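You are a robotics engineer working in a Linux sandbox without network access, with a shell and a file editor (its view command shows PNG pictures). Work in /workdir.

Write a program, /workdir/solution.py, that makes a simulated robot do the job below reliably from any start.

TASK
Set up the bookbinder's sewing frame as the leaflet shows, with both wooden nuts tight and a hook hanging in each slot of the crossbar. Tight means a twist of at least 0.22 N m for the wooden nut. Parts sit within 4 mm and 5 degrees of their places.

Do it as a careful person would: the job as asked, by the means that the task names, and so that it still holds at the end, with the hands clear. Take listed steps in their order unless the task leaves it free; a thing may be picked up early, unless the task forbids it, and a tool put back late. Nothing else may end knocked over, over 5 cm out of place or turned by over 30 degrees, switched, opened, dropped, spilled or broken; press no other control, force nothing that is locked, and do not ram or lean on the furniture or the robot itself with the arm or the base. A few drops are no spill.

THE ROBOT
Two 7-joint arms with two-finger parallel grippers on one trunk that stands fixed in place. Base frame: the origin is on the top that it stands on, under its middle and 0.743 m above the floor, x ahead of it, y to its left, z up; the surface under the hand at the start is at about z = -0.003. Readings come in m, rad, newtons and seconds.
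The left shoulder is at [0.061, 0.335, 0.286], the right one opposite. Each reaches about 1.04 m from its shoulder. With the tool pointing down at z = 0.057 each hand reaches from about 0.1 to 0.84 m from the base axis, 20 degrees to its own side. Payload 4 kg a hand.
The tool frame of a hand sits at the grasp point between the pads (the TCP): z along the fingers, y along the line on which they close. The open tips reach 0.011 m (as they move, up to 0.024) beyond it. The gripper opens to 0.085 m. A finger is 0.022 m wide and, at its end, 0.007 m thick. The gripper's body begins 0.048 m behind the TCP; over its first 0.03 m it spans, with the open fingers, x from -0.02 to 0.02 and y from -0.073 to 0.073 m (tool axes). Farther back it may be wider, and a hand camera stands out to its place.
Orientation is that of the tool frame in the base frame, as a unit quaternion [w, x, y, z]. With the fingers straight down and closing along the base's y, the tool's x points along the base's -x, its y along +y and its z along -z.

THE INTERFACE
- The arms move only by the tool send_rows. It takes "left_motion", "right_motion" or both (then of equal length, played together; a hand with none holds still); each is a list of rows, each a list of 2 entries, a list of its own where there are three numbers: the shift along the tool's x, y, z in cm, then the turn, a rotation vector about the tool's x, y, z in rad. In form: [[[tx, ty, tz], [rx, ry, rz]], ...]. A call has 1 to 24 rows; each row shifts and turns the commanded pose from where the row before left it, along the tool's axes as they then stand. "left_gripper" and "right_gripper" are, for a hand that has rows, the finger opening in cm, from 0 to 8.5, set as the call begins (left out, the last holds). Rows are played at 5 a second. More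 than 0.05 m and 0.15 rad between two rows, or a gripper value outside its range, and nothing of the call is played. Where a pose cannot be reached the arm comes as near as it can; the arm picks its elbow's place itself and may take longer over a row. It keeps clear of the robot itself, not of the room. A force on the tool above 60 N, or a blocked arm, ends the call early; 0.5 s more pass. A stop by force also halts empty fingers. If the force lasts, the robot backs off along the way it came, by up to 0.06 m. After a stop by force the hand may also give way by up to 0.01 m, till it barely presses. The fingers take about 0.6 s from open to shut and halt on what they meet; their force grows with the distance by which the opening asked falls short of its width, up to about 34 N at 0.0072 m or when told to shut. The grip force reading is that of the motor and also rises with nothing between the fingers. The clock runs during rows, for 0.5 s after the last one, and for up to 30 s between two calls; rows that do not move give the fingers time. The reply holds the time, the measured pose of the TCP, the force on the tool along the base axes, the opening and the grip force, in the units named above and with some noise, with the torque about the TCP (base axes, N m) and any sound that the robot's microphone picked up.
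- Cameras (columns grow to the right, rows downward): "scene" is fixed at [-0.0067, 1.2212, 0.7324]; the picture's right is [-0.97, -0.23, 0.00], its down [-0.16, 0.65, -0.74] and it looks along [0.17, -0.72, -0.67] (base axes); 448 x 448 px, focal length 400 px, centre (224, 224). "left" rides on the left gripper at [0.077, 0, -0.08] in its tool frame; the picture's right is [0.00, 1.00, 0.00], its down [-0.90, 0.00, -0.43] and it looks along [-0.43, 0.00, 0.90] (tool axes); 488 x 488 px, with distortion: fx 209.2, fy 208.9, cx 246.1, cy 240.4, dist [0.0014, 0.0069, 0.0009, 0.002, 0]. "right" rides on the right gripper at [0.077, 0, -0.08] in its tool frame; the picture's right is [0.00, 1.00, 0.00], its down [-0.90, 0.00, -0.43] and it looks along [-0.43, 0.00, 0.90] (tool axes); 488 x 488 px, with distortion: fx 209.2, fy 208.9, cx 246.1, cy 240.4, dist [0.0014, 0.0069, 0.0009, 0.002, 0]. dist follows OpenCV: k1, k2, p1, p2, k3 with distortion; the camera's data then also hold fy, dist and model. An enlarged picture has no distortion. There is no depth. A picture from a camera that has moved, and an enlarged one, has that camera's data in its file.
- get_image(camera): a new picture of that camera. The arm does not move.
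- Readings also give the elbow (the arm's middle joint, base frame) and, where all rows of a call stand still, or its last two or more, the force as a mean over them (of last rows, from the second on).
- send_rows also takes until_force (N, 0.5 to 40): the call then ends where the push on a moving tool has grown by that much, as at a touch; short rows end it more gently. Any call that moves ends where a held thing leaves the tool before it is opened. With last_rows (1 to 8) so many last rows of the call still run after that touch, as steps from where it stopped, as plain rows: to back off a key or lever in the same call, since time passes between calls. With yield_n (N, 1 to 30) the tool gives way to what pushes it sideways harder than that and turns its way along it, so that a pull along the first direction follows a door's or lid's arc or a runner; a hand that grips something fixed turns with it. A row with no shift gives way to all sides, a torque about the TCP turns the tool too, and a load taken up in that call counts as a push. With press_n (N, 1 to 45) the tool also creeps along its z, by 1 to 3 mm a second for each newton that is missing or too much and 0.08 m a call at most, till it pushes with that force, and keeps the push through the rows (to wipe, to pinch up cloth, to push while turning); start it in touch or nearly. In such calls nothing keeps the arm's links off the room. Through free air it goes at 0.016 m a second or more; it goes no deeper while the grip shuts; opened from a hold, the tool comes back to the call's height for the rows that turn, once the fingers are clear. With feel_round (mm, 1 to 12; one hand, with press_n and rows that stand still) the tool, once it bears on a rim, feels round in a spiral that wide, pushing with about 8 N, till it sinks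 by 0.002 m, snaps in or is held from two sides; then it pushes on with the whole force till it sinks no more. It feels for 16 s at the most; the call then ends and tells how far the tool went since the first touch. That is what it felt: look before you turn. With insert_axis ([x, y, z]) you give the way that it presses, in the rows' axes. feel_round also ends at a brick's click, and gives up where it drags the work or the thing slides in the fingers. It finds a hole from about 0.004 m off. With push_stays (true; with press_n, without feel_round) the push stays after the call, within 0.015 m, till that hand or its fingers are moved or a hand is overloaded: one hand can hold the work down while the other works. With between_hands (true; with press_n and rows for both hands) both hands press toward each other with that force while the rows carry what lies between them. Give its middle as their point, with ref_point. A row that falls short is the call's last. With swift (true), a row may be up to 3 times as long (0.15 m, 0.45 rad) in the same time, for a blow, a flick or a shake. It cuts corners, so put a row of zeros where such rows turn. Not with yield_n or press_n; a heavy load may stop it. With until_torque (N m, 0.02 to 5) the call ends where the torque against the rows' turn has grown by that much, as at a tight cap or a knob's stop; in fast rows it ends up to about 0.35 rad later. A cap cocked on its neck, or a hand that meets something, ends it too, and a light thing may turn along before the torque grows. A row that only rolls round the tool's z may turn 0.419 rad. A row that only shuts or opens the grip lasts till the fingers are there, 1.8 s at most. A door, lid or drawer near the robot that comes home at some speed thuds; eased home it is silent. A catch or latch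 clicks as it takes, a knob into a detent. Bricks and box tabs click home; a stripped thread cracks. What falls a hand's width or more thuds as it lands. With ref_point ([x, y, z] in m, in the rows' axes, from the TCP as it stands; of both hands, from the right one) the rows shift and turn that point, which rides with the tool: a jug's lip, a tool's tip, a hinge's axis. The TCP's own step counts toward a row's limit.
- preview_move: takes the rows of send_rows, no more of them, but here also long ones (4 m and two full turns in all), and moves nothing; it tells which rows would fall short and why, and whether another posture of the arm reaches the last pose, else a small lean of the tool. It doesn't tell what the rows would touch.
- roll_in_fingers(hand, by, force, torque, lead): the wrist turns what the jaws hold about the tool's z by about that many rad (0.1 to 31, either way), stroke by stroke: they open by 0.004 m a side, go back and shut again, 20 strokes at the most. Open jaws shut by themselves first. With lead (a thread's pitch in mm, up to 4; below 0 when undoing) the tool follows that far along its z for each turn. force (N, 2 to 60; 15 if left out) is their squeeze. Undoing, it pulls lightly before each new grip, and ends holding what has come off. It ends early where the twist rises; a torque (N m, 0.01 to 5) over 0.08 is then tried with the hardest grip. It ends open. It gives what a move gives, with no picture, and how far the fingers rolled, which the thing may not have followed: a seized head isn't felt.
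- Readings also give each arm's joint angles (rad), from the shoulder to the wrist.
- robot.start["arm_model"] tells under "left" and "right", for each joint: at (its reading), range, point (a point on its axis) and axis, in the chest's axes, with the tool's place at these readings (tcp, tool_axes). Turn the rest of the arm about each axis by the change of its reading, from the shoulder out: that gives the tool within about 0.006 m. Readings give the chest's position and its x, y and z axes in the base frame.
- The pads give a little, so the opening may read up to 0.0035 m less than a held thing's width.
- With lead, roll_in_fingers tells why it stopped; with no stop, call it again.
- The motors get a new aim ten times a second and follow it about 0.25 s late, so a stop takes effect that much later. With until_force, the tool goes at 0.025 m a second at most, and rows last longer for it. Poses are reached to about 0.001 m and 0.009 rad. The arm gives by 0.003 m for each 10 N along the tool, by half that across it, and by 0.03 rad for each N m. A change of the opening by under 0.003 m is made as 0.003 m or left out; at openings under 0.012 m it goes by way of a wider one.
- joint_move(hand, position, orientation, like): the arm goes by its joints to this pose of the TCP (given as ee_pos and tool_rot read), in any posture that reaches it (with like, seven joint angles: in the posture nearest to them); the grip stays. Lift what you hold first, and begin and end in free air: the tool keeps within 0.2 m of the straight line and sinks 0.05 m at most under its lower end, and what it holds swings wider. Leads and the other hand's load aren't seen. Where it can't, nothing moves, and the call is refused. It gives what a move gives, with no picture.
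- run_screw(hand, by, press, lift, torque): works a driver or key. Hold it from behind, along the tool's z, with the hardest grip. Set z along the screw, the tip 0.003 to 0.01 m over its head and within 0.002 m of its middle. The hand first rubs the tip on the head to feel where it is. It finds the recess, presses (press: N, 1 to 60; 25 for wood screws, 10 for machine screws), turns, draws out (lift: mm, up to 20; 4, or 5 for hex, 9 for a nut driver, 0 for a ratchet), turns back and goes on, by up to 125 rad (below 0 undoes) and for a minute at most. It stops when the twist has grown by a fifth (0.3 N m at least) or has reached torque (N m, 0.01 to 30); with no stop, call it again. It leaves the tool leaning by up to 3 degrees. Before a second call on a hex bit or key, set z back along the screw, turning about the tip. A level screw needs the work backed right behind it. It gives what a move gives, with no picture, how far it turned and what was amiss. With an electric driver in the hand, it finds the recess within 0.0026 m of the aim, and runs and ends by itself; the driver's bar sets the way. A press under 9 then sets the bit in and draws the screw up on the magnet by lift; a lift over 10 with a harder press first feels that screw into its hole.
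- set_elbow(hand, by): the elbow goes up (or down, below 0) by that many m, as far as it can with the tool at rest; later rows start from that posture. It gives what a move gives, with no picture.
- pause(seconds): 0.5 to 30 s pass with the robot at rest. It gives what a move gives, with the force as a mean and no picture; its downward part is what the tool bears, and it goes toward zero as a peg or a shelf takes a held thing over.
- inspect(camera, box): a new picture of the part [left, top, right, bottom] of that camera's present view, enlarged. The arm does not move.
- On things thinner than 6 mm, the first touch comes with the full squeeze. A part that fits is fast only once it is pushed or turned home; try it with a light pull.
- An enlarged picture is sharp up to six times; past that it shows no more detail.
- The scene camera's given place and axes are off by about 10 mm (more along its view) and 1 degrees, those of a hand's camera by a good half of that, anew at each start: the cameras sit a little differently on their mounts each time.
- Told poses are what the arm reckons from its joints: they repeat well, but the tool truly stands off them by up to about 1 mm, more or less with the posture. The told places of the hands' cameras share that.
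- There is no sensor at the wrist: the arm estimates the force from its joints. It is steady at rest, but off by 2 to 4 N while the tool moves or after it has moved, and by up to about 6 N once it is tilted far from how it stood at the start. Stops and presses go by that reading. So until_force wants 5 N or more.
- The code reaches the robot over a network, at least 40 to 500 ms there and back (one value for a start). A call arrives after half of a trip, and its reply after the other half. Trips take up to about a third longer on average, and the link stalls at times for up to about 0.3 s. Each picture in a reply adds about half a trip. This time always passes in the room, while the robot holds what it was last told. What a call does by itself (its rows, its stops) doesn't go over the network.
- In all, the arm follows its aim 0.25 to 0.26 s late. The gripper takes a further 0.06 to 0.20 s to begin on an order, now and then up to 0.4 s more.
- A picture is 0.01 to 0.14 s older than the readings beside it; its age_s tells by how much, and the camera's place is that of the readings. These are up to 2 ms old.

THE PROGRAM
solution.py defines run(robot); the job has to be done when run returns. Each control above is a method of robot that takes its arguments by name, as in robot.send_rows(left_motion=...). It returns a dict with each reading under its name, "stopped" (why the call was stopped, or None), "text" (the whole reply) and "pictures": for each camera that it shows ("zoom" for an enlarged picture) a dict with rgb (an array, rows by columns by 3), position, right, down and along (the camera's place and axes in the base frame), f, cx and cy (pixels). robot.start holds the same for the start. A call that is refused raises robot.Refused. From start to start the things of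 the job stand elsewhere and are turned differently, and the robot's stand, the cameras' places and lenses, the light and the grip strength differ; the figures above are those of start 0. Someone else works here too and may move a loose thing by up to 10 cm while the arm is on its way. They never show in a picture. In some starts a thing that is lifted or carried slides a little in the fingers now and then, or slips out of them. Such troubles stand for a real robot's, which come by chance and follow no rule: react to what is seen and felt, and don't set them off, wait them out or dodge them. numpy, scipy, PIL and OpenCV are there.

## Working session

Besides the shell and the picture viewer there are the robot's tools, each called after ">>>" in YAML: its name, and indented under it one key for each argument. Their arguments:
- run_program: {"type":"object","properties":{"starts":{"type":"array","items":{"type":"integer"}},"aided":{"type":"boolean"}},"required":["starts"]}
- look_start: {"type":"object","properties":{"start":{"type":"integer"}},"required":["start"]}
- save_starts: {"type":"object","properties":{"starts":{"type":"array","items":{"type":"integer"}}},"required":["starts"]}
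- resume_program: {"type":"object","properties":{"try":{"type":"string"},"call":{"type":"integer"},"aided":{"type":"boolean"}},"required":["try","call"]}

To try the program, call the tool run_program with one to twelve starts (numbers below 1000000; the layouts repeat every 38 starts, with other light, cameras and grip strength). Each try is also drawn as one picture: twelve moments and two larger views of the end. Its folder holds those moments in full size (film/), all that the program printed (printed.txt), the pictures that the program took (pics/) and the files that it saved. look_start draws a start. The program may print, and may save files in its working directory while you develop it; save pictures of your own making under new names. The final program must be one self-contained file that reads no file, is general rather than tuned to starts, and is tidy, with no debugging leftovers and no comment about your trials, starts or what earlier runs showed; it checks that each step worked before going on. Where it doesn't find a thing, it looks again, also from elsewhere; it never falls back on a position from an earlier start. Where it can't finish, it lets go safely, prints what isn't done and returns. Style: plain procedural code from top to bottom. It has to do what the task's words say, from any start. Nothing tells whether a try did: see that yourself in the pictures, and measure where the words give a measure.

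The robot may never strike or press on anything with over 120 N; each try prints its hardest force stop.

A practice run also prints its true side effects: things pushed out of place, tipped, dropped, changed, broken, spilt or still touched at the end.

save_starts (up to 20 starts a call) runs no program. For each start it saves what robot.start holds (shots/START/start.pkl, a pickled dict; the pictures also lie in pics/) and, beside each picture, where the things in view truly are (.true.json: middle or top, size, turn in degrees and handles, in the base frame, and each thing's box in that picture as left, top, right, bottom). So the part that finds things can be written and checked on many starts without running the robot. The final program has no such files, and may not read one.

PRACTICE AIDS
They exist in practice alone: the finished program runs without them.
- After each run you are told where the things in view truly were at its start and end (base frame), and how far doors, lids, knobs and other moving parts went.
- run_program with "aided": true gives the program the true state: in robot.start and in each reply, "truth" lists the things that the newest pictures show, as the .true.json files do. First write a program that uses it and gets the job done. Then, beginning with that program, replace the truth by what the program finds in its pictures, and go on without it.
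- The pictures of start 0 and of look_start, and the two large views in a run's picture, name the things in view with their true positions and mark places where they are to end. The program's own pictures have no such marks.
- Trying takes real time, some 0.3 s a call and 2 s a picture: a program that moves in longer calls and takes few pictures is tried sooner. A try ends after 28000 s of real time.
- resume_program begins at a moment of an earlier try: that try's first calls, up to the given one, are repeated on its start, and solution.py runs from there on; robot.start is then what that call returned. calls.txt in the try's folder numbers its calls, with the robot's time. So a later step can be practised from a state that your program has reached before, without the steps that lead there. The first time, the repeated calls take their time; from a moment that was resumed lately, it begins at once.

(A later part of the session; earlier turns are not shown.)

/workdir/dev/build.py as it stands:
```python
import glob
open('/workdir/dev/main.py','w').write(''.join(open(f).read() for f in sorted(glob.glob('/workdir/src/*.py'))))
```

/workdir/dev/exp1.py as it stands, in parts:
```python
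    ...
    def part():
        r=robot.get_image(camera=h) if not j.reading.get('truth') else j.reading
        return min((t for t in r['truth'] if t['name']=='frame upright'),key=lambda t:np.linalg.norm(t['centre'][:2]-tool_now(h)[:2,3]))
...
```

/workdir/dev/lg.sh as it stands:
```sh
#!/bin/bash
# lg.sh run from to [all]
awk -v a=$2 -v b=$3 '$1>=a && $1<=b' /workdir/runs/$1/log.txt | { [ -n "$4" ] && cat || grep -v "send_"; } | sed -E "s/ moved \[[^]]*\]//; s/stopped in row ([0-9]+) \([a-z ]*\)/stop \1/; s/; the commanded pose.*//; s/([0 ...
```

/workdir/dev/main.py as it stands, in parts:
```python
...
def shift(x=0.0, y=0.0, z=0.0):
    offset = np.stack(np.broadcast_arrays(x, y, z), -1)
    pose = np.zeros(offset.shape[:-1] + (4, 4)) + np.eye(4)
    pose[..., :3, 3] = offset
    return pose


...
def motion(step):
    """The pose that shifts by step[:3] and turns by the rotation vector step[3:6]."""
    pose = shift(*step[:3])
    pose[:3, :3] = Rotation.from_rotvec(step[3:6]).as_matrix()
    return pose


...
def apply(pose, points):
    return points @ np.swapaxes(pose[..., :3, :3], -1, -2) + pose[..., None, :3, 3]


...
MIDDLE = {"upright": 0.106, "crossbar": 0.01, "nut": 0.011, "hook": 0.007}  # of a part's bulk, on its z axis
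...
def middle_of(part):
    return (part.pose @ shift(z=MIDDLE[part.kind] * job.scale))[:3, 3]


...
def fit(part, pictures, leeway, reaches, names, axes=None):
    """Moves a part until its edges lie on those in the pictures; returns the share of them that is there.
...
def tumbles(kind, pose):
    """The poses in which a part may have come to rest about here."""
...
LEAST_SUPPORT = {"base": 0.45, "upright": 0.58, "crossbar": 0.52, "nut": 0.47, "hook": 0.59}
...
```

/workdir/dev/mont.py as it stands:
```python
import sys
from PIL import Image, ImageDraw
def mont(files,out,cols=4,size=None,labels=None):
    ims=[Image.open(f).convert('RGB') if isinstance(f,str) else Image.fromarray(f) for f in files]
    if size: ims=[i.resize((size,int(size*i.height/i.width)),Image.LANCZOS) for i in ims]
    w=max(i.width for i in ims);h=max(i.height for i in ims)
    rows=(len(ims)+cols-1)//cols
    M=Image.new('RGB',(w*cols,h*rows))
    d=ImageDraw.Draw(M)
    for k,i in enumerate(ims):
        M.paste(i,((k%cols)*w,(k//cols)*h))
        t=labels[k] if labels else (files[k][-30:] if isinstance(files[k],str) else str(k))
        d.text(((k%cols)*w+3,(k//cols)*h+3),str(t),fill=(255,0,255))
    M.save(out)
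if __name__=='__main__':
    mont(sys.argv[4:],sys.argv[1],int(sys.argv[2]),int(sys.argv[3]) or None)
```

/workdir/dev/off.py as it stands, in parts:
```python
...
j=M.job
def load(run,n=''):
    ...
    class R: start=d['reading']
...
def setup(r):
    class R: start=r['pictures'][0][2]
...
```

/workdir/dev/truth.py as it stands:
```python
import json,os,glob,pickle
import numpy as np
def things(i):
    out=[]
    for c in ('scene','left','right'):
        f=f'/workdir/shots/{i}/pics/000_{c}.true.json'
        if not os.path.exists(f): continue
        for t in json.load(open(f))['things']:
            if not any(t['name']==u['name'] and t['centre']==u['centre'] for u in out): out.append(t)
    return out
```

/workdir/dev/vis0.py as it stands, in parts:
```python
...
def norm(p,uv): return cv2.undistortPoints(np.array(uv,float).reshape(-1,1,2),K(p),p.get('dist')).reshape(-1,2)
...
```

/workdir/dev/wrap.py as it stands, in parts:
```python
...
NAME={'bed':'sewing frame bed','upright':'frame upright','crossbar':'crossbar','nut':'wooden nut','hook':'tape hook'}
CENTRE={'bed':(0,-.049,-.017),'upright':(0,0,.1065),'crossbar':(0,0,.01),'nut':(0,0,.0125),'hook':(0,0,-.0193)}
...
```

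>>> run_program:
  starts: [198,199,200,201,202,203]
  aided: true

```text
start 198: the program ran to its end; ended at 3999 s after 1551 calls; force stops 0; side effects: sf post1 was dropped, not set down; sf bar was dropped, not set down; sf post0 was dropped, not set down; picture: runs/050_start198/film.png
truly, at the start (base frame, m): sewing frame bed middle [0.304, 0.288, 0.015], turned 167.0 degrees; frame upright middle [0.148, 0.771, 0.108], turned 93.0 degrees; frame upright middle [0.268, 0.753, 0.108], turned 130.0 degrees; crossbar middle [0.371, 0.473, 0.008], turned -9.0 degrees; tape hook middle [0.233, 0.065, 0.056], turned -70.0 degrees; tape hook middle [0.252, 0.011, 0.056], turned -70.0 degrees; tape hook middle [0.271, -0.043, 0.056], turned -70.0 degrees; wooden nut middle [0.398, 0.841, 0.011], turned -39.0 degrees; wooden nut middle [0.197, 0.609, 0.011], turned 104.0 degrees; hook stand middle [0.252, 0.011, 0.037], turned -70.0 degrees; upright stand middle [0.382, 0.68, 0.014], turned -96.0 degrees; letter o type middle [0.33, -0.149, 0.014], turned -96.0 degrees; letter a type middle [0.282, -0.144, 0.014], turned -96.0 degrees; letter p type middle [0.326, -0.191, 0.014], turned -96.0 degrees; letter e type middle [0.278, -0.186, 0.014], turned -96.0 degrees
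truly, at the end (base frame, m): sewing frame bed middle [0.304, 0.288, 0.015], turned 167.0 degrees; frame upright middle [0.429, 0.206, 0.116], turned 78.0 degrees; frame upright middle [0.156, 0.269, 0.116], turned 167.0 degrees; crossbar middle [0.293, 0.238, 0.199], turned -13.0 degrees; tape hook middle [0.233, 0.065, 0.056], turned -70.0 degrees; wooden nut middle [0.429, 0.206, 0.232], turned -96.0 degrees; packing bar middle [0.332, -0.711, 0.008], turned -93.0 degrees; steel chase middle [0.269, -0.479, 0.006], turned -96.0 degrees; leaflet middle [0.581, -0.51, 0.128], turned -96.0 degrees
Trouble: the upright is not where it was
Trouble: the crossbar is not where it was put
Trouble: the nut is not where it was
Trouble: one nut is not to be seen
Trouble: one nut is not to be seen
Trouble: the nut is not where it was
Trouble: one nut is not to be seen
Trouble: one nut is not to be seen
Trouble: the nut is not where it was
Trouble: one nut is not to be seen
stopped by the wrapper

start 199: the program ran to its end; ended at 2581 s after 1157 calls; force stops 0; side effects: none; picture: runs/050_start199/film.png
truly, at the start (base frame, m): 
truly, at the end (base frame, m): sewing frame bed middle [0.433, 0.295, 0.013], turned 49.0 degrees; frame upright middle [0.306, 0.225, 0.111], turned 139.0 degrees; frame upright middle [0.484, 0.431, 0.111], turned 49.0 degrees; crossbar middle [0.394, 0.328, 0.191], turned -131.0 degrees; tape hook middle [0.354, 0.281, 0.182], turned 49.0 degrees; tape hook middle [0.217, 0.055, 0.011], turned -177.0 degrees; tape hook middle [0.395, 0.327, 0.182], turned 50.0 degrees; wooden nut middle [0.484, 0.431, 0.227], turned 65.0 degrees; wooden nut middle [0.306, 0.225, 0.227], turned -65.0 degrees; letter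 t type middle [0.059, -0.194, 0.013], turned -133.0 degrees; letter y type middle [0.029, -0.225, 0.013], turned -133.0 degrees; letter h type middle [0.023, -0.16, 0.013], turned -133.0 degrees; letter l type middle [-0.007, -0.191, 0.013], turned -133.0 degrees; letter r type middle [0.089, -0.162, 0.013], turned -133.0 degrees; letter g type middle [0.053, -0.128, 0.013], turned -133.0 degrees; type case middle [0.071, -0.145, 0.002], turned -133.0 degrees
Trouble: the right arm finds no free way
Trouble: one hook is not to be seen
Trouble: one hook is not to be seen
Trouble: one hook is not to be seen
Trouble: the hook is not where it was
Trouble: one hook is not to be seen
Trouble: the right arm finds no free way
Trouble: the hook is not where it was
Trouble: one hook is not to be seen
stopped by the wrapper

start 200: the program ran to its end; ended at 3817 s after 1741 calls; force stops 0; side effects: none; picture: runs/050_start200/film.png
truly, at the start (base frame, m): sewing frame bed middle [0.305, 0.406, 0.017], turned 3.0 degrees; frame upright middle [0.402, 0.793, 0.108], turned 126.0 degrees; frame upright middle [0.268, 0.563, 0.108], turned 136.0 degrees; crossbar middle [0.073, 0.638, 0.01], turned -4.0 degrees; tape hook middle [0.265, 0.208, 0.058], turned -115.0 degrees; tape hook middle [0.241, 0.157, 0.058], turned -115.0 degrees; tape hook middle [0.217, 0.106, 0.058], turned -115.0 degrees; wooden nut middle [0.149, 0.739, 0.013], turned 91.0 degrees; wooden nut middle [0.146, 0.552, 0.013], turned -178.0 degrees; letter o type middle [0.33, 0.018, 0.016], turned -85.0 degrees; letter p type middle [0.334, -0.025, 0.016], turned -85.0 degrees; letter a type middle [0.281, 0.013, 0.016], turned -85.0 degrees; letter r type middle [0.338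, -0.067, 0.016], turned -85.0 degrees; letter e type middle [0.285, -0.029, 0.016], turned -85.0 degrees; letter g type middle [0.29, -0.072, 0.016], turned -85.0 degrees; type case middle [0.314, -0.07, 0.006], turned -85.0 degrees
truly, at the end (base frame, m): sewing frame bed middle [0.305, 0.406, 0.017], turned 3.0 degrees; frame upright middle [0.44, 0.463, 0.117], turned 93.0 degrees; tape hook middle [0.164, 0.405, 0.044], turned -34.0 degrees; wooden nut middle [0.165, 0.45, 0.235], turned -163.0 degrees; letter t type middle [0.342, -0.11, 0.016], turned -85.0 degrees; letter r type middle [0.338, -0.067, 0.016], turned -85.0 degrees; letter y type middle [0.346, -0.153, 0.016], turned -85.0 degrees; letter h type middle [0.294, -0.115, 0.016], turned -85.0 degrees; letter g type middle [0.29, -0.072, 0.016], turned -85.0 degrees; letter l type middle [0.298, -0.157, 0.016], turned -85.0 degrees; type case middle [0.314, -0.07, 0.006], turned -85.0 degrees; letter p type middle [0.334, -0.025, 0.016], turned -85.0 degrees; letter e type middle [0.285, -0.029, 0.016], turned -85.0 degrees; letter o type middle [0.33, 0.018, 0.016], turned -85.0 degrees; letter a type middle [0.281, 0.013, 0.016], turned -85.0 degrees; steel chase middle [0.332, -0.319, 0.009], turned -85.0 degrees
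/workdir/dev/wrap.py:47: RuntimeWarning: invalid value encountered in arccos
  return 'at %s err %s yaw %.1f tilt %.1f/%s'%((c*1000).round(),(c-t['centre'])*1000,(yaw-t['yaw']+sym/2)%sym-sym/2,np.degrees(np.arccos(min(1,part.pose[2,2]))),t['tilt'])
Trouble: one hook is not to be seen
Trouble: one hook is not to be seen
Trouble: the hook is not where it was
Trouble: the hook is not where it was put
Trouble: the hook is not where it was
Trouble: one hook is not to be seen
Trouble: one hook is not to be seen
Trouble: one hook is not to be seen
stopped by the wrapper

start 201: the program ran to its end; ended at 1962 s after 747 calls; force stops 5, the hardest at 71 N; side effects: none; picture: runs/050_start201/film.png
truly, at the start (base frame, m): sewing frame bed middle [0.442, 0.312, 0.009], turned -42.0 degrees; frame upright middle [0.677, 0.73, 0.103], turned -17.0 degrees; frame upright middle [0.567, 0.586, 0.103], turned -120.0 degrees; crossbar middle [0.599, 0.444, 0.002], turned 134.0 degrees; tape hook middle [0.213, 0.21, 0.051], turned -122.0 degrees; tape hook middle [0.182, 0.161, 0.051], turned -122.0 degrees; tape hook middle [0.152, 0.112, 0.051], turned -122.0 degrees; wooden nut middle [0.365, 0.608, 0.005], turned -110.0 degrees; wooden nut middle [0.783, 0.416, 0.005], turned -28.0 degrees; letter o type middle [0.166, -0.043, 0.009], turned -133.0 degrees; hook stand middle [0.182, 0.161, 0.031], turned -122.0 degrees; letter a type middle [0.127, -0.007, 0.009], turned -133.0 degrees; letter p type middle [0.134, -0.078, 0.009], turned -133.0 degrees; letter e type middle [0.095, -0.042, 0.009], turned -133.0 degrees; letter r type middle [0.102, -0.112, 0.009], turned -133.0 degrees; type case middle [0.083, -0.094, -0.002], turned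 -133.0 degrees
truly, at the end (base frame, m): sewing frame bed middle [0.442, 0.312, 0.009], turned -42.0 degrees; frame upright middle [0.705, 0.397, 0.021], turned -42.0 degrees; frame upright middle [0.372, 0.445, 0.111], turned -131.0 degrees; crossbar middle [0.599, 0.444, 0.002], turned 134.0 degrees; tape hook middle [0.213, 0.21, 0.051], turned -122.0 degrees; tape hook middle [0.182, 0.161, 0.051], turned -122.0 degrees; tape hook middle [0.152, 0.112, 0.051], turned -122.0 degrees; wooden nut middle [0.365, 0.608, 0.005], turned -110.0 degrees; wooden nut middle [0.783, 0.416, 0.005], turned -28.0 degrees; letter o type middle [0.166, -0.043, 0.009], turned -133.0 degrees; letter p type middle [0.134, -0.078, 0.009], turned -133.0 degrees; letter r type middle [0.102, -0.112, 0.009], turned -133.0 degrees; leaflet middle [0.138, -0.487, 0.114], turned -133.0 degrees; letter t type middle [0.07, -0.146, 0.009], turned -133.0 degrees; letter a type middle [0.127, -0.007, 0.009], turned -133.0 degrees
Trouble: one upright is not to be seen
Trouble: one upright is not to be seen
Trouble: one upright is not to be seen
Trouble: one upright is not to be seen
Trouble: the right arm finds no free way
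Trouble: one upright is not to be seen
Trouble: one upright is not to be seen
Trouble: one upright is not to be seen
stopped by the wrapper

start 202: the program ran to its end; ended at 2375 s after 1265 calls; force stops 0; side effects: none; picture: runs/050_start202/film.png
truly, at the start (base frame, m): sewing frame bed middle [0.373, 0.323, 0.01], turned -35.0 degrees; frame upright middle [0.547, 0.596, 0.102], turned 12.0 degrees; frame upright middle [0.835, 0.555, 0.102], turned -29.0 degrees; crossbar middle [0.565, 0.428, 0.003], turned -39.0 degrees; tape hook middle [0.356, 0.083, 0.051], turned -162.0 degrees; tape hook middle [0.302, 0.065, 0.051], turned -162.0 degrees; tape hook middle [0.248, 0.047, 0.051], turned -162.0 degrees; wooden nut middle [0.339, 0.562, 0.005], turned -86.0 degrees; wooden nut middle [0.577, 0.769, 0.005], turned 15.0 degrees; hook stand middle [0.302, 0.065, 0.032], turned -162.0 degrees; letter o type middle [0.189, -0.034, 0.011], turned -130.0 degrees; letter a type middle [0.146, 0.002, 0.011], turned -130.0 degrees; letter p type middle [0.157, -0.072, 0.011], turned -130.0 degrees; letter e type middle [0.114, -0.036, 0.011], turned -130.0 degrees; letter r type middle [0.125, -0.11, 0.011], turned -130.0 degrees; type case middle [0.104, -0.092, -0.001], turned -130.0 degrees
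truly, at the end (base frame, m): sewing frame bed middle [0.373, 0.323, 0.01], turned -35.0 degrees; frame upright middle [0.289, 0.445, 0.11], turned 56.0 degrees; frame upright middle [0.517, 0.284, 0.11], turned 55.0 degrees; crossbar middle [0.403, 0.364, 0.192], turned -35.0 degrees; tape hook middle [0.456, 0.327, 0.183], turned -35.0 degrees; tape hook middle [0.35, 0.401, 0.183], turned -36.0 degrees; tape hook middle [0.402, 0.364, 0.183], turned -35.0 degrees; wooden nut middle [0.289, 0.445, 0.226], turned -121.0 degrees; wooden nut middle [0.517, 0.284, 0.226], turned 2.0 degrees
Trouble: the crossbar is not where it was put
Trouble: the right arm refused a move: it found no way there; nothing moved
Trouble: the hook cannot reach its place as it is held

start 203: the program ran to its end; ended at 3001 s after 1296 calls; force stops 0; side effects: sf post0 was dropped, not set down; picture: runs/050_start203/film.png
truly, at the start (base frame, m): sewing frame bed middle [0.312, -0.146, 0.012], turned -179.0 degrees; frame upright middle [0.086, 0.213, 0.011], turned 90.0 degrees; frame upright middle [0.389, 0.294, 0.099], turned -166.0 degrees; crossbar middle [0.329, 0.069, 0.005], turned 28.0 degrees; tape hook middle [0.269, -0.349, 0.05], turned -72.0 degrees; tape hook middle [0.286, -0.4, 0.05], turned -72.0 degrees; tape hook middle [0.302, -0.451, 0.05], turned -72.0 degrees; wooden nut middle [0.102, 0.133, 0.007], turned 10.0 degrees; wooden nut middle [0.337, 0.43, 0.007], turned -165.0 degrees; leaflet middle [0.616, 0.014, 0.135], turned -91.0 degrees; hook stand middle [0.286, -0.4, 0.032], turned -72.0 degrees; upright stand middle [0.247, 0.262, 0.011], turned -90.0 degrees; book middle [0.605, 0.352, 0.034], turned -90.0 degrees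; letter o type middle [0.322, -0.549, 0.012], turned -91.0 degrees; book middle [0.605, 0.352, 0.008], turned -94.0 degrees; letter a type middle [0.272, -0.548, 0.012], turned -91.0 degrees
truly, at the end (base frame, m): sewing frame bed middle [0.312, -0.146, 0.012], turned -179.0 degrees; frame upright middle [0.181, -0.198, 0.107], turned 91.0 degrees; frame upright middle [0.446, -0.192, 0.107], turned -89.0 degrees; crossbar middle [0.313, -0.194, 0.185], turned 1.0 degrees; tape hook middle [0.375, -0.193, 0.176], turned 179.0 degrees; tape hook middle [0.25, -0.194, 0.176], turned -177.0 degrees; tape hook middle [0.312, -0.194, 0.176], turned -179.0 degrees; wooden nut middle [0.446, -0.192, 0.218], turned 15.0 degrees; wooden nut middle [0.181, -0.198, 0.218], turned 148.0 degrees; book middle [0.605, 0.352, 0.034], turned -90.0 degrees
Trouble: the fingers met something on their way to the crossbar
Trouble: the crossbar is not where it was
```

```bash
cd /workdir; grep -n "TEST DROP" runs/050_start201/log.txt | tail -2; t=$(grep "TEST DROP" runs/050_start201/log.txt | tail -1 | awk '{print $1}'); dev/lg.sh 050_start201 $t 2000 a | grep -v gripper | cut -c1-190 | head -90
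```

```text
34: 280.8 TEST DROP upright [629.3 306.8  78.4]
 280.8 TEST DROP upright [629.3 306.8 78.4]
 283.9 !! put_down the upright slipped out of the fingers state 0
 288.7 > seek upright
 288.7 > survey 
 392.3 suspect 1 upright 25 at [582. 254. 112.] err [-122.7 -143. 90.8] yaw -0.1 tilt 0.0/100
 392.3 suspect 1 upright 10 at [693. 411. 15.] err [-12. 14.3 -5.5] yaw -3.8 tilt 83.6/100
 392.3 suspect 1 upright 10 at [675. 392. 17.] err [-29.6 -4.9 -3.7] yaw 0.8 tilt 84.1/100
 392.3 > look_at upright 
 431.9 rest upright sup 0.23 at [581. 250. 131.] err [-124.4 -146.7 109.5] yaw 2.1 tilt 1.4/100
 431.9 > look_at upright 
 446.3 rest upright sup 0.29 at [674. 399. 18.] err [-31.3 1.7 -3. ] yaw 40.7 tilt 80.1/100
 446.3 > look_at upright 
 454.1 rest upright sup 0.29 at [688. 413. 14.] err [-16.9 16.3 -7.5] yaw 8.5 tilt 79.7/100
 454.1 > look_at upright 
 462.8 rest upright sup 0.35 at [727. 455. 8.] err [ 22.5 58. -13.1] yaw 3.2 tilt 85.4/100
 462.8 !! seek one upright is not to be seen state 1
 468.4 > seek upright
 468.4 > survey
 589.7 suspect 2 upright 10 at [713. 374. 14.] err [ 8.1 -22.9 -7.3] yaw -3.0 tilt 85.2/100
 589.7 suspect 2 upright 10 at [687. 355. 26.] err [-17.6 -42. 5.4] yaw -11.0 tilt 102.7/100
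 589.7 suspect 2 upright 25 at [582. 254. 112.] err [-122.7 -143. 90.8] yaw -0.1 tilt 0.0/100
 589.7 > look_at upright 
 623.5 rest upright sup 0.37 at [708. 362. 16.] err [ 2.7 -35. -5.3] yaw 6.3 tilt 81.8/100
 623.5 > look_at upright 
 631.6 rest upright sup 0.30 at [708. 370. 24.] err [ 2.7 -27.5 3.5] yaw -24.5 tilt 104.0/100
 631.6 > look_at upright 
 649.3 rest upright sup 0.25 at [569. 261. 116.] err [-136.3 -136.2 95. ] yaw -44.3 tilt 15.0/100
 649.3 > look_at upright 
 667.7 rest upright sup 0.33 at [670. 395. 19.] err [-34.8 -2.1 -1.8] yaw -21.5 tilt 79.8/100
 667.7 !! seek one upright is not to be seen state 2
 672.8 > seek upright
 672.8 > survey
 800.3 suspect 3 upright 25 at [582. 254. 112.] err [-122.7 -143. 90.8] yaw -0.1 tilt 0.0/100
 800.3 suspect 3 upright 10 at [686. 204. 9.] err [ -19. -192.9 -12.3] yaw -5.0 tilt 90.0/100
 800.3 suspect 3 upright 10 at [673. 183. 9.] err [ -32.1 -213.9 -12.4] yaw -4.2 tilt 90.0/100
 800.3 > look_at upright 
 836.9 rest upright sup 0.27 at [585. 255. 126.] err [-119.8 -142. 105.3] yaw 21.2 tilt 4.3/100
 836.9 > look_at upright 
 847.4 rest upright sup 0.29 at [668. 192. 15.] err [ -36.7 -205.2 -5.6] yaw -0.8 tilt 89.8/100
 847.4 > look_at upright 
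 856.7 rest upright sup 0.47 at [664. 168. 13.] err [ -41.1 -228.6 -7.7] yaw -9.5 tilt 89.5/100
 856.7 > look_at upright 
 856.7 rest upright sup 0.00 at [ 412. -410. 8.] err [-293.1 -806.8 -12.8] yaw -3.1 tilt 90.0/100
 856.7 !! seek one upright is not to be seen state 3
 861.9 > seek upright
 861.9 > survey
1001.1 suspect 4 upright 10 at [707. 396. 7.] err [ 1.6 -1.5 -13.8] yaw -1.6 tilt 90.0/100
1001.1 suspect 4 upright 10 at [691. 410. 9.] err [-14.1 12.9 -11.7] yaw -4.8 tilt 92.5/100
1001.1 suspect 4 upright 10 at [673. 387. 20.] err [-32.1 -9.5 -1.2] yaw -0.7 tilt 97.3/100
1001.1 > look_at upright 
1034.9 rest upright sup 0.50 at [707. 395. 7.] err [ 2. -1.6 -13.7] yaw 12.4 tilt 91.3/100
1034.9 > look_at upright 
1043.6 rest upright sup 0.35 at [679. 405. 17.] err [-25.7 7.9 -3.5] yaw -39.5 tilt 81.1/100
1043.6 > look_at upright 
1052.7 rest upright sup 0.37 at [685. 411. 16.] err [-20.1 13.8 -5.1] yaw 7.8 tilt 80.0/100
1052.7 > look_at upright 
1062.9 rest upright sup 0.43 at [724. 379. 24.] err [ 19.2 -18.3 2.9] yaw 15.4 tilt 79.0/100
1062.9 !! seek one upright is not to be seen state 4
1068.9 > seek upright
1068.9 > survey
1197.8 suspect 5 upright 10 at [715. 375. 19.] err [ 10.4 -22.3 -2.4] yaw -0.5 tilt 98.1/100
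1197.8 suspect 5 upright 10 at [672. 388. 12.] err [-32.6 -9.3 -9.2] yaw -0.1 tilt 93.3/100
1197.8 suspect 5 upright 10 at [314. 456. 9.] err [ -57.6 10.9 -102.3] yaw -0.6 tilt 90.0/0
1197.8 > look_at upright 
1229.8 rest upright sup 0.37 at [725. 379. 24.] err [ 19.6 -17.9 3.1] yaw 32.8 tilt 99.9/100
1229.8 > look_at upright 
1246.1 rest upright sup 0.28 at [669. 390. 13.] err [-35.8 -7. -7.6] yaw 16.9 tilt 85.6/100
1246.1 > look_at upright 
1263.3 rest upright sup 0.27 at [298. 438. 7.] err [ -74.3 -7.4 -103.7] yaw 0.6 tilt 90.4/0
1263.3 > look_at upright 
1263.3 !! look_at the right arm finds no free way state 5
1263.3 !! seek the right arm finds no free way state 6
1269.2 > seek upright
1269.2 > survey
1390.5 suspect 6 upright 10 at [ 634. -182. 8.] err [ -71.1 -578.7 -12.6] yaw -0.2 tilt 90.0/100
1390.5 suspect 6 upright 10 at [ 590. -227. 8.] err [-114.9 -624.1 -12.7] yaw -1.8 tilt 90.0/100
1390.5 suspect 6 upright 10 at [ 508. -319. 8.] err [-196.6 -715.8 -13.2] yaw 1.7 tilt 90.0/100
1390.5 > look_at upright 
1433.0 send_ r {} p [0.6339, -0.1031, 0.1108] F [-1.6, 4.9, -2.6] M [-0.4, -0.07, -0.12] w 0.0836 stop 3: the force on the tool passed its limit at 67 N (the readings are
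1434.1 rest upright sup 0.38 at [ 619. -201. 10.] err [ -86.5 -598.5 -11.3] yaw 7.5 tilt 92.8/100
1434.1 > look_at upright 
1438.8 joint r {} p [0.494, -0.1574, 0.1181] F [-0.6, 0.9, 0.1] M [-0.14, -0.12, 0.04] w 0.0853 ['stops so far: 1, the hardest at 67 N']
1441.1 joint r {} p [0.3199, -0.2272, 0.111] F [-0.7, 1.6, -1.4] M [-0.26, -0.16, -0.08] w 0.0853 ['stops so far: 1, the hardest at 67 N']
1451.0 joint r {} p [0.3256, -0.2421, 0.1002] F [-0.8, 0.8, 0.1] M [-0.06, -0.12, 0.09] w 0.0853 ['stops so far: 1, the hardest at 67 N']
1454.3 joint r {} p [0.5498, -0.1677, 0.1001] F [-1.2, 1.4, 0.3] M [-0.25, -0.28, 0.14] w 0.0853 ['stops so far: 1, the hardest at 67 N']
1457.1 send_ r {} p [0.5645, -0.177, 0.0975] F [-3.2, 3.7, 1.5] M [-0.49, -0.45, 0.22] w 0.0853 stop 3: the force on the tool passed its limit at 71 N (the readings are f
1458.2 rest upright sup 0.38 at [ 575. -245. 10.] err [-129.6 -641.9 -11. ] yaw 9.6 tilt 92.4/100
1458.2 > look_at upright 
1463.8 joint r {} p [0.3281, -0.2486, 0.0975] F [-0.5, 1.1, 0.3] M [-0.17, -0.07, -0.01] w 0.0853 ['stops so far: 2, the hardest at 71 N']
1466.9 joint r {} p [0.512, -0.2058, 0.0928] F [-1.0, 2.1, 1.0] M [-0.08, -0.2, 0.13] w 0.0853 ['stops so far: 2, the hardest at 71 N']
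```

```bash
cd /workdir; ls runs/050_start201/film; python - <<'EOF'
from PIL import Image
ims=[Image.open(f'/workdir/runs/050_start{s}/film.png').crop((120,600,520,1000)) for s in (198,199,200,201)]
W=Image.new('RGB',(1200,1200))
for k,i in enumerate(ims): W.paste(i.resize((600,600),Image.LANCZOS),(600*(k%2),600*(k//2)))
W.save('/tmp/a.png')
EOF
```

```text
00_0s.png
01_53s.png
02_101s.png
03_207s.png
04_298s.png
05_442s.png
06_619s.png
07_880s.png
08_1148s.png
09_1451s.png
10_1695s.png
11_1962s.png
```

View /tmp/a.png

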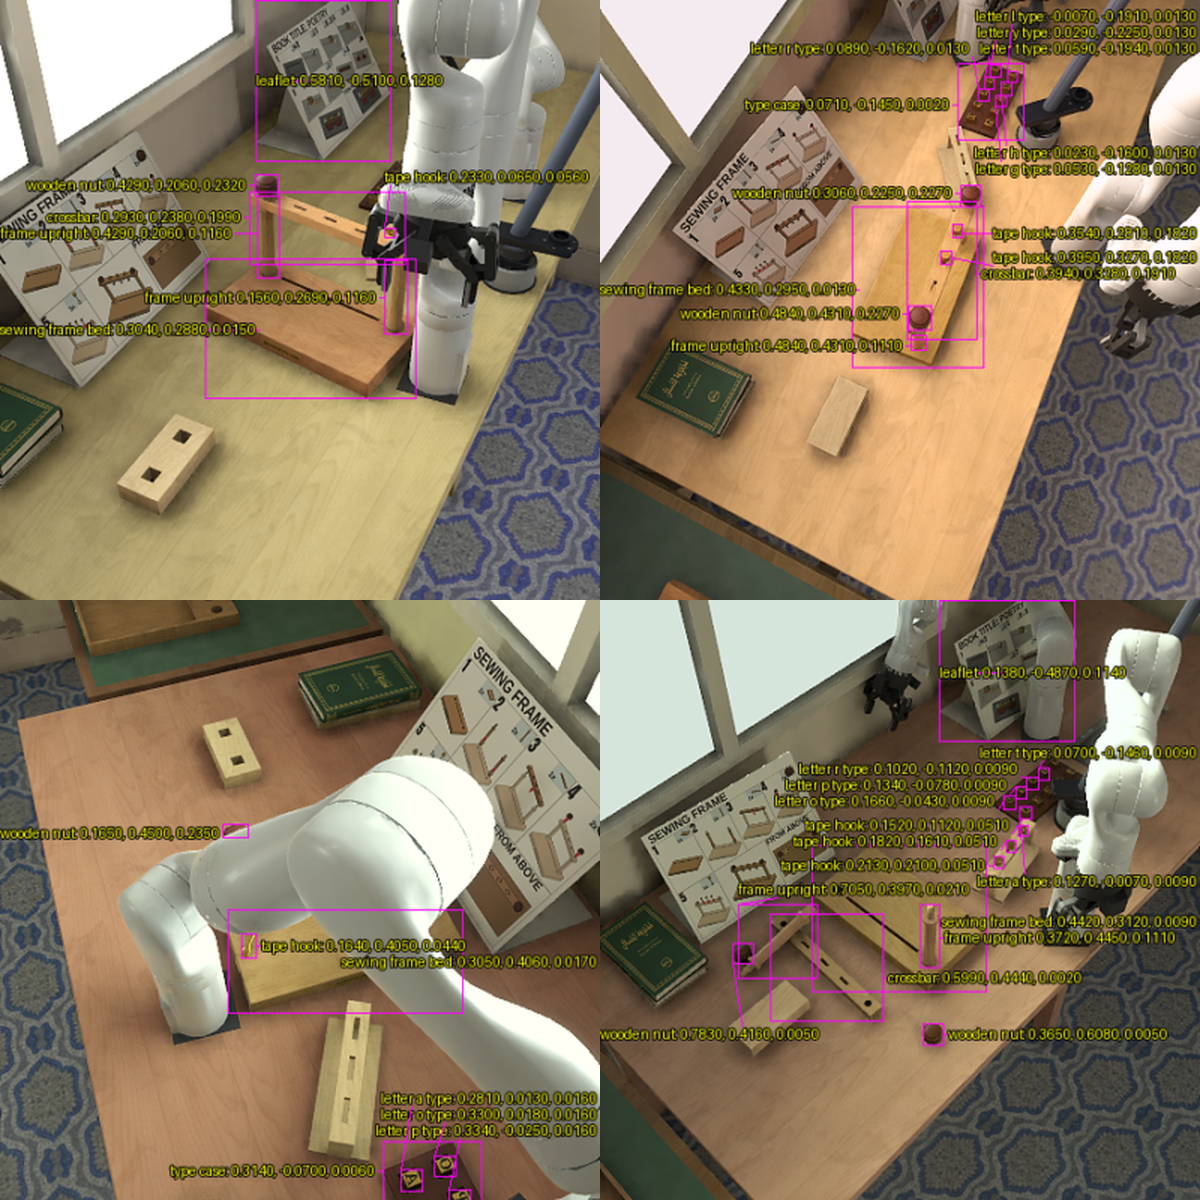

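```bash
cd /workdir; for s in 198 199; do t=$(grep "TEST DROP" runs/050_start$s/log.txt | tail -1 | awk '{print $1}'); echo == $s; dev/lg.sh 050_start$s $t $(python -c "print($t+700)") | grep -vE "> (look_at|survey|seek)" | sed -E 's/ yaw [-0-9.]+//' | cut -c1-120 | head -36; done
```

```text
== 198
2397.5 TEST DROP nut [140.9 201.9 274.5]
2400.7 !! put_down the nut slipped out of the fingers state 11
2467.7 suspect 12 nut 210 at [156. 270. 222.] err [-272.7 63.6 -10.2] tilt 0.0/0
2467.7 suspect 12 nut 42 at [222. -26. 19.] err [-15. -5.1 -0.3] tilt 0.0/180
2467.7 suspect 12 nut 42 at [382. 643. 28.] err [ -47.4 437. -203.8] tilt 0.0/0
2492.0 rest nut sup 0.41 at [146. 277. 206.] err [-283.5 71.3 -25.6] tilt 123.3/0
2535.7 rest nut sup 0.52 at [234. -20. 24.] err [-3.5 0.7 5.3] tilt 53.2/180
2535.7 > pick_up nut nut
2553.2 rest nut sup 0.42 at [233. -20. 24.] err [-3.8 0.7 5. ] tilt 53.8/180
2553.2 !! pick_up the nut is not where it was state 12
2619.4 suspect 13 nut 42 at [221. -26. 18.] err [-15.8 -5.1 -1.5] tilt 0.0/180
2619.4 suspect 13 nut 42 at [228. 745. 17.] err [-201.4 539.3 -215.1] tilt 0.0/0
2619.4 suspect 13 nut 42 at [219. 954. 17.] err [-209.9 748. -214.7] tilt 0.0/0
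2638.3 rest nut sup 0.39 at [227. -21. 19.] err [-9.9 0.4 -0.5] tilt 138.2/180
2664.1 rest nut sup 0.01 at [227. 746. 15.] err [-201.7 539.8 -217.4] tilt 131.6/0
2679.4 rest nut sup 0.30 at [221. 969. 12.] err [-208.3 762.7 -220.2] tilt 91.1/0
2695.2 rest nut sup 0.02 at [229. 927. 26.] err [-199.6 720.7 -206. ] tilt 132.3/0
2695.2 !! seek one nut is not to be seen state 13
2880.4 suspect 14 nut 42 at [385. 639. 31.] err [ -44.2 433.2 -201. ] tilt 0.0/0
2880.4 suspect 14 nut 42 at [343. 650. 19.] err [ -85.9 444.4 -212.9] tilt 0.0/0
2880.4 suspect 14 nut 42 at [384. 725. 27.] err [ -44.6 518.8 -204.8] tilt 0.0/0
2901.9 rest nut sup 0.29 at [380. 629. 31.] err [ -48.6 422.9 -201. ] tilt 81.0/0
2921.2 rest nut sup 0.37 at [342. 650. 15.] err [ -87.3 444.4 -216.8] tilt 110.4/0
2934.4 rest nut sup 0.31 at [391. 730. 26.] err [ -38.5 523.5 -205.5] tilt 120.0/0
2958.0 rest nut sup 0.44 at [221. -26. 17.] err [-15.9 -4.5 -2.2] tilt 78.5/180
2958.0 !! seek one nut is not to be seen state 14
== 199
 951.5 TEST DROP hook [207.7 92.5 394.4]
 954.4 !! put_down the hook slipped out of the fingers state 4
1009.6 suspect 4 hook 42 at [269. 227. 11.] err [ 26.9 124.3 -42.1] tilt 0.0/0
1009.6 suspect 4 hook 42 at [209. 65. -18.] err [ -8.4 10.2 -28.8] tilt 0.0/82
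1009.6 suspect 4 hook 42 at [ 106. -156. 6.] err [-120.5 -149.6 -46.6] tilt 90.0/0
1032.0 rest hook sup 0.43 at [290. 223. 35.] err [ 47.9 119.6 -18.3] tilt 102.2/0
1047.6 rest hook sup 0.48 at [222. 85. 20.] err [ 5.2 30.2 9.2] tilt 124.5/82
1065.9 rest hook sup 0.48 at [ 133. -145. -4.] err [ -93.8 -138.6 -57. ] tilt 50.8/0
1088.2 rest hook sup 0.55 at [129. -90. -8.] err [-98. -84.3 -60.6] tilt 37.5/0
1088.2 !! seek one hook is not to be seen state 5
1196.7 suspect 5 hook 42 at [211. 39. -21.] err [ -6.4 -16.4 -32.4] tilt 0.0/82
1196.7 suspect 5 hook 42 at [215. 86. -21.] err [ -2. 30.9 -32.2] tilt 0.0/82
1196.7 suspect 5 hook 42 at [583. 448. -21.] err [341.1 345.2 -74.4] tilt 0.0/0
1231.9 rest hook sup 0.51 at [218. 26. -16.] err [ 1.3 -29.5 -26.7] tilt 5.8/82
1250.4 rest hook sup 0.44 at [213. 83. 27.] err [-4.3 28.2 15.9] tilt 169.6/82
1273.2 rest hook sup 0.21 at [586. 452. -3.] err [344.3 349.2 -55.7] tilt 46.1/0
1291.5 rest hook sup 0.36 at [608. 396. -0.] err [366.3 293.1 -53.4] tilt 78.4/0
1291.5 !! seek one hook is not to be seen state 6
1428.4 suspect 6 hook 42 at [ 39. -154. 6.] err [-188.4 -148.2 -46.7] tilt 90.0/0
1428.4 suspect 6 hook 42 at [ -7. -218. 6.] err [-233.8 -212.1 -46.9] tilt 90.0/0
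1428.4 suspect 6 hook 42 at [ 40. -194. 6.] err [-187.1 -187.9 -46.6] tilt 90.0/0
1480.7 rest hook sup 0.55 at [ 39. -139. 17.] err [-187.8 -132.8 -36. ] tilt 93.1/0
1499.7 rest hook sup 0.52 at [ 2. -214. 12.] err [-225.1 -208.5 -40.8] tilt 88.9/0
1511.7 rest hook sup 0.53 at [ 48. -207. 26.] err [-178.8 -201.2 -27.3] tilt 135.0/0
1531.8 rest hook sup 0.59 at [ 2. -178. 16.] err [-224.8 -172.5 -36.9] tilt 87.7/0
1531.8 !! seek one hook is not to be seen state 7
1650.5 suspect 7 hook 42 at [ 110. -147. 9.] err [-117.2 -140.6 -44.3] tilt 90.0/0
1650.5 suspect 7 hook 42 at [638. 454. -21.] err [396.3 351. -74.3] tilt 0.0/0
1650.5 suspect 7 hook 42 at [100. -76. 7.] err [-126.7 -69.9 -46. ] tilt 90.0/0
```

```bash
cd /workdir; for s in 200; do t=$(grep "TEST DROP" runs/050_start$s/log.txt | tail -1 | awk '{print $1}'); echo == $s; dev/lg.sh 050_start$s $t 4000 | grep -vE "> (look_at|survey|seek)|suspect" | sed -E 's/ yaw [-0-9.]+//' | cut -c1-120 | head -60; done
```

```text
== 200
1885.8 TEST DROP hook [305.8 456.9 311.5]
1888.5 !! put_down the hook slipped out of the fingers state 8
2015.2 rest hook sup 0.34 at [348. 423. 201.] err [ 45.5 -33.3 12.4] tilt 78.7/0
2042.8 rest hook sup 0.52 at [235. 471. 195.] err [-66.6 14.8 6.4] tilt 58.0/0
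2071.5 rest hook sup 0.46 at [538. 445. -2.] err [275.8 39.2 -43.2] tilt 73.4/82
2082.9 rest hook sup 0.39 at [588. 474. 2.] err [325.7 67.7 -39.1] tilt 94.3/82
2082.9 !! seek one hook is not to be seen state 9
2293.2 rest hook sup 0.51 at [166. 390. 34.] err [ 2.3 -14.9 -9.9] tilt 85.7/89
2309.3 rest hook sup 0.41 at [365. 494. 224.] err [62.9 37.9 34.9] tilt 103.7/0
2334.3 rest hook sup 0.44 at [532. 438. 36.] err [269.7 32. -5.5] tilt 89.6/82
2346.9 rest hook sup 0.53 at [349. -16. -13.] err [ 87.3 -421.5 -53.8] tilt 44.9/82
2346.9 !! seek one hook is not to be seen state 10
2532.7 rest hook sup 0.38 at [345. 428. 57.] err [83.1 22.4 15.9] tilt 98.9/82
2558.7 rest hook sup 0.15 at [247. 557. 13.] err [-15.1 151.1 -28. ] tilt 92.1/82
2578.5 rest hook sup 0.38 at [192. 99. 1.] err [ 27.7 -305.9 -42.5] tilt 58.7/89
2595.8 rest hook sup 0.61 at [ 284. -149. 32.] err [ 22. -554.9 -8.8] tilt 142.8/82
2595.8 > spare_seat hook hook
2595.8 > pick_up hook hook
2619.6 rest hook sup 0.85 at [262. 408. 40.] err [ 0.1 2. -0.6] tilt 80.4/82
2626.7 rest hook sup 0.75 at [260. 408. 40.] err [-1.6 2.3 -1.3] tilt 78.4/82
2630.8 < pick_up left tilt -43
2630.8 > put_down left hook
2644.1 held hook sup 0.69 at [217. 629. 68.] err [-0.3 1.4 -0.7] tilt 90.1/91
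2653.9 < lower short 0.8
2663.6 rest hook sup 0.63 at [218. 627. 8.] err [-0.7 0.5 1. ] tilt 85.2/82
2663.6 > pick_up hook hook
2678.6 rest hook sup 0.76 at [219. 627. 7.] err [-0.4 -0.3 0.2] tilt 83.7/82
2686.4 rest hook sup 0.80 at [218. 627. 7.] err [-0.5 0.2 -0.2] tilt 82.9/82
2690.7 < pick_up left tilt 52
2690.7 > put_down left hook
2702.8 held hook sup 0.70 at [366. 463. 292.] err [ 0.2 2. -0.6] tilt 3.8/2
2702.8 base crossbar sup 0.81 at [300. 457. 198.] err [-1.7 0.3 0.2] tilt 0.0/0
2710.0 NUT 0 123 93 0.235
2715.8 < lower short 1.0
2725.6 base crossbar sup 0.88 at [303. 457. 197.] err [ 0.7 1. -0.5] tilt 0.0/0
2725.6 rest hook sup 0.89 at [365. 460. 188.] err [ 0.5 1.3 -1.1] tilt 0.0/0
2725.6 > set_true hook
2740.7 rest hook sup 0.88 at [365. 459. 188.] err [ 0.1 0.5 -0.9] tilt 0.0/0
2740.7 side hook sup 1.00 at [365. 459. 188.] err [ 0.1 0.5 -0.9] tilt 0.0/0
2740.7 > reach_for hook
2740.7 < plan_turning left tilt -0 n 40
2753.8 base crossbar sup 0.85 at [303. 456. 198.] err [ 0.8 -0.1 0.1] tilt 0.0/0
2753.8 rest hook sup 0.91 at [365. 460. 188.] err [ 0. 0.5 -0.9] tilt 0.0/0
2780.0 base crossbar sup 0.84 at [301. 456. 198.] err [-0.5 0.2 -0.2] tilt 0.0/0
2780.0 rest hook sup 0.90 at [367. 459. 188.] err [-0.6 1. -1. ] tilt 0.0/0
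2780.0 > set_true hook
2791.2 rest hook sup 0.86 at [367. 459. 188.] err [-0.7 0.6 -0.8] tilt 0.0/0
2791.2 side hook sup 1.00 at [367. 459. 188.] err [-0.7 0.6 -0.8] tilt 0.0/0
2791.2 > spare_seat hook hook
2791.2 > pick_up hook hook
2811.0 rest hook sup 0.40 at [ 283. -151. 31.] err [ 119.1 -555.6 -12.9] tilt 143.1/89
2811.0 !! pick_up the hook is not where it was state 11
2885.3 rest hook sup 0.54 at [269. -81. -9.] err [ 105.3 -486.2 -52.9] tilt 39.8/89
2905.7 NUT 0 122 93 0.235
2908.1 rest hook sup 0.88 at [158. 430. 3.] err [ -6.1 25.4 -41. ] tilt 75.0/89
2908.1 > spare_seat hook hook
2908.1 > drag_out hook
2925.2 rest hook sup 0.43 at [164. 432. 1.] err [ -0.5 26.6 -42.5] tilt 79.1/89
2931.9 rest hook sup 0.32 at [162. 430. 7.] err [ -1.8 25.3 -37. ] tilt 78.1/89
2931.9 !! drag_out the hook is not where it was put state 12
```

```bash
cd /workdir/dev; cat > x1.py <<'EOF'
from off import *
import re
cases=[]
for f in sorted(glob.glob('/workdir/runs/0[345]*/log.txt')):
    run=f.split('/')[3]; n=0; on=False
    for l in open(f):
        w=l.split()
        if len(w)<2: continue
        if w[1]=='suspect': on=True
        elif w[1] in('>','!!') and w[2]!='look_at': on=False
        if ' sup ' in l:
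            n+=1; p=f'/workdir/runs/{run}/fits{n:03d}.pkl'
            if on and w[1]=='rest' and os.path.exists(p):
                r=pickle.load(open(p,'rb'))[0]
                if not r['pictures']: continue
                kind=r['kind']; s=r['scale']; P=r['before']@M.shift(z=.024*(kind=='upright'))
                if kind=='crossbar': continue
                mid=(P@M.shift(z=M.MIDDLE[kind]*s))[:3,3]
                if mid[2]>r['table']+.075: continue
                known=[(q@M.shift(z=M.MIDDLE[k]*s))[:3,3] for k,q in r['others'] if k==kind]
                ts=[t for t in r['truth'] if t['name']==NAME[kind] and all(np.linalg.norm(k-t['centre'])>.035 for k in known)]
                t=min(ts,key=lambda t:np.linalg.norm(mid-t['centre']),default=None); d=np.linalg.norm(mid-t['centre']) if t else 9
                cases.append(dict(file=p,kind=kind,pose=P,truth=t if d<.075 else None,d=d,support=r['support'],after=r['after'],scale=s))
pickle.dump(cases,open('xcases.pkl','wb'))
import wrap
for kind in('upright','nut','hook'):
    C=[c for c in cases if c['kind']==kind]; pos=[c for c in C if c['truth']]
    e=np.array([np.linalg.norm(M.apply(c['after'],np.array([wrap.CENTRE[kind]])*c['scale'])[0]-c['truth']['centre']) for c in pos]); s=np.array([c['support'] for c in pos])
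    print(kind,len(C),'near a part',len(pos),'right',((e<.005)&(s>=M.LEAST_SUPPORT[kind])).sum(),'wrong but taken',((e>=.005)&(s>=M.LEAST_SUPPORT[kind])).sum(),'false',sum(c['support']>=M.LEAST_SUPPORT[kind] for c in C if not c['truth']))
EOF
time python x1.py
```

```text
upright 105 near a part 67 right 20 wrong but taken 1 false 0
nut 46 near a part 27 right 22 wrong but taken 1 false 7
hook 119 near a part 38 right 29 wrong but taken 2 false 4
real	0m3.490s
user	0m0.835s
sys	0m0.622s
```

```bash
cd /workdir/dev; cat > x2.py <<'EOF'
import os; os.environ['OMP_NUM_THREADS']=os.environ['OPENBLAS_NUM_THREADS']='1'
from off import *
import wrap
from numpy.linalg import inv,norm
cv2.setNumThreads(1)
cases=pickle.load(open('xcases.pkl','rb'))
def hop(part,poses,pictures,rounds,count,keep=3):
    names=[part.kind]+['shank']*(part.kind=='hook'); rnd=np.random.default_rng(0); res=[]; hist=[]
    mid=M.shift(z=M.MIDDLE[part.kind]*j.scale); spin=.1 if part.kind in M.SPINE else 1.
    for r in range(rounds):
        for part.pose in poses:
            s=M.fit(part,pictures,[.005,.005,.006,.12,.12,.1,0,0],M.CLOSE_REACHES,names,M.shift(*M.middle_of(part))); res.append((s,part.pose))
        res.sort(key=lambda x:-x[0]); hist.append(res[0])
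        poses=[]
        for k in range(count):
            P=res[k%keep][1]; c=M.shift(*(P@mid)[:3,3])
            poses.append(c@M.motion(rnd.normal(size=6)*[.012,.012,.006,spin,spin,spin])@inv(c)@P)
    return hist
def one(c):
    r=pickle.load(open(c['file'],'rb'))[0]; part,pics=setup(r); t=time.time()
    poses=M.tumbles(c['kind'],c['pose']); h=hop(part,poses,pics,5,20)
    return [(s,norm(M.apply(P,np.array([wrap.CENTRE[c['kind']]])*j.scale)[0]-c['truth']['centre']) if c['truth'] else 9,P) for s,P in h],time.time()-t
if __name__=='__main__':
    from multiprocessing import Pool
    with Pool(2) as p: R=p.map(one,cases,1)
    pickle.dump(R,open('xres.pkl','wb'))
    for kind in('upright','nut','hook'):
        I=[i for i,c in enumerate(cases) if c['kind']==kind]; L=M.LEAST_SUPPORT[kind]; print(kind,'time',np.mean([R[i][1] for i in I]))
        for k in range(5):
            s,e=np.array([R[i][0][k][:2] for i in I]).T
            print('  round',k,'right',((e<.005)&(s>=L)).sum(),'right but weak',((e<.005)&(s<L)).sum(),'wrong taken',((e>=.005)&(e<1)&(s>=L)).sum(),'false',((e>1)&(s>=L)).sum())
        print('  right',np.sort(s[e<.005]).round(2)[:14],'\n  wrong',np.sort(s[e>=.005]).round(2)[-16:])
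EOF
time timeout 3000 python x2.py
```

```text
Still running in the background as job /tmp/bash_jobs.1000/57a8d35e86c7 (pid 8124).
```

```bash
J=/tmp/bash_jobs.1000/57a8d35e86c7; for i in $(seq 56); do [ -f $J/rc ] && break; sleep 10; done; cat $J/stdout $J/stderr; ps aux --sort=-%cpu | head -4 | cut -c1-150
```

```text
upright time 11.136254517237345
  round 0 right 19 right but weak 2 wrong taken 2 false 0
  round 1 right 40 right but weak 2 wrong taken 3 false 0
  round 2 right 48 right but weak 0 wrong taken 5 false 2
  round 3 right 51 right but weak 0 wrong taken 5 false 2
  round 4 right 52 right but weak 0 wrong taken 5 false 2
  right [0.6 0.7 0.7 0.7 0.7 0.7 0.8 0.8 0.8 0.8 0.8 0.8 0.8 0.8] 
  wrong [0.5 0.5 0.5 0.5 0.6 0.6 0.6 0.6 0.6 0.6 0.6 0.6 0.6 0.7 0.7 0.7]
nut time 12.54460672710253
  round 0 right 22 right but weak 0 wrong taken 1 false 8
  round 1 right 24 right but weak 0 wrong taken 1 false 8
  round 2 right 25 right but weak 0 wrong taken 0 false 8
  round 3 right 25 right but weak 0 wrong taken 0 false 9
  round 4 right 25 right but weak 0 wrong taken 0 false 10
  right [0.6 0.6 0.6 0.6 0.6 0.7 0.7 0.7 0.7 0.7 0.7 0.7 0.8 0.8] 
  wrong [0.3 0.3 0.4 0.4 0.4 0.5 0.5 0.5 0.5 0.6 0.6 0.7 0.8 0.8 0.9 0.9]
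hook time 9.504172112761426
  round 0 right 28 right but weak 2 wrong taken 2 false 7
  round 1 right 29 right but weak 2 wrong taken 1 false 10
  round 2 right 29 right but weak 2 wrong taken 2 false 12
  round 3 right 29 right but weak 2 wrong taken 2 false 13
  round 4 right 29 right but weak 1 wrong taken 2 false 20
  right [0.5 0.7 0.7 0.7 0.7 0.8 0.8 0.8 0.8 0.8 0.8 0.8 0.8 0.8] 
  wrong [0.6 0.6 0.6 0.6 0.6 0.6 0.6 0.6 0.7 0.7 0.7 0.7 0.7 0.7 0.8 0.9]

real	24m0.901s
user	44m26.478s
sys	3m3.886s
USER       PID %CPU %MEM    VSZ   RSS TTY      STAT START   TIME COMMAND
root         1  0.6  0.3  65020 12996 ?        S<Ll Jan04   2:37 /process_api --firecracker-init --addr 0.0.0.0:2024 --max-ws-buffer-size 32768 --bloc
root      7706  0.4  0.0      0     0 ?        I    03:38   0:31 [kdamond.0]
```

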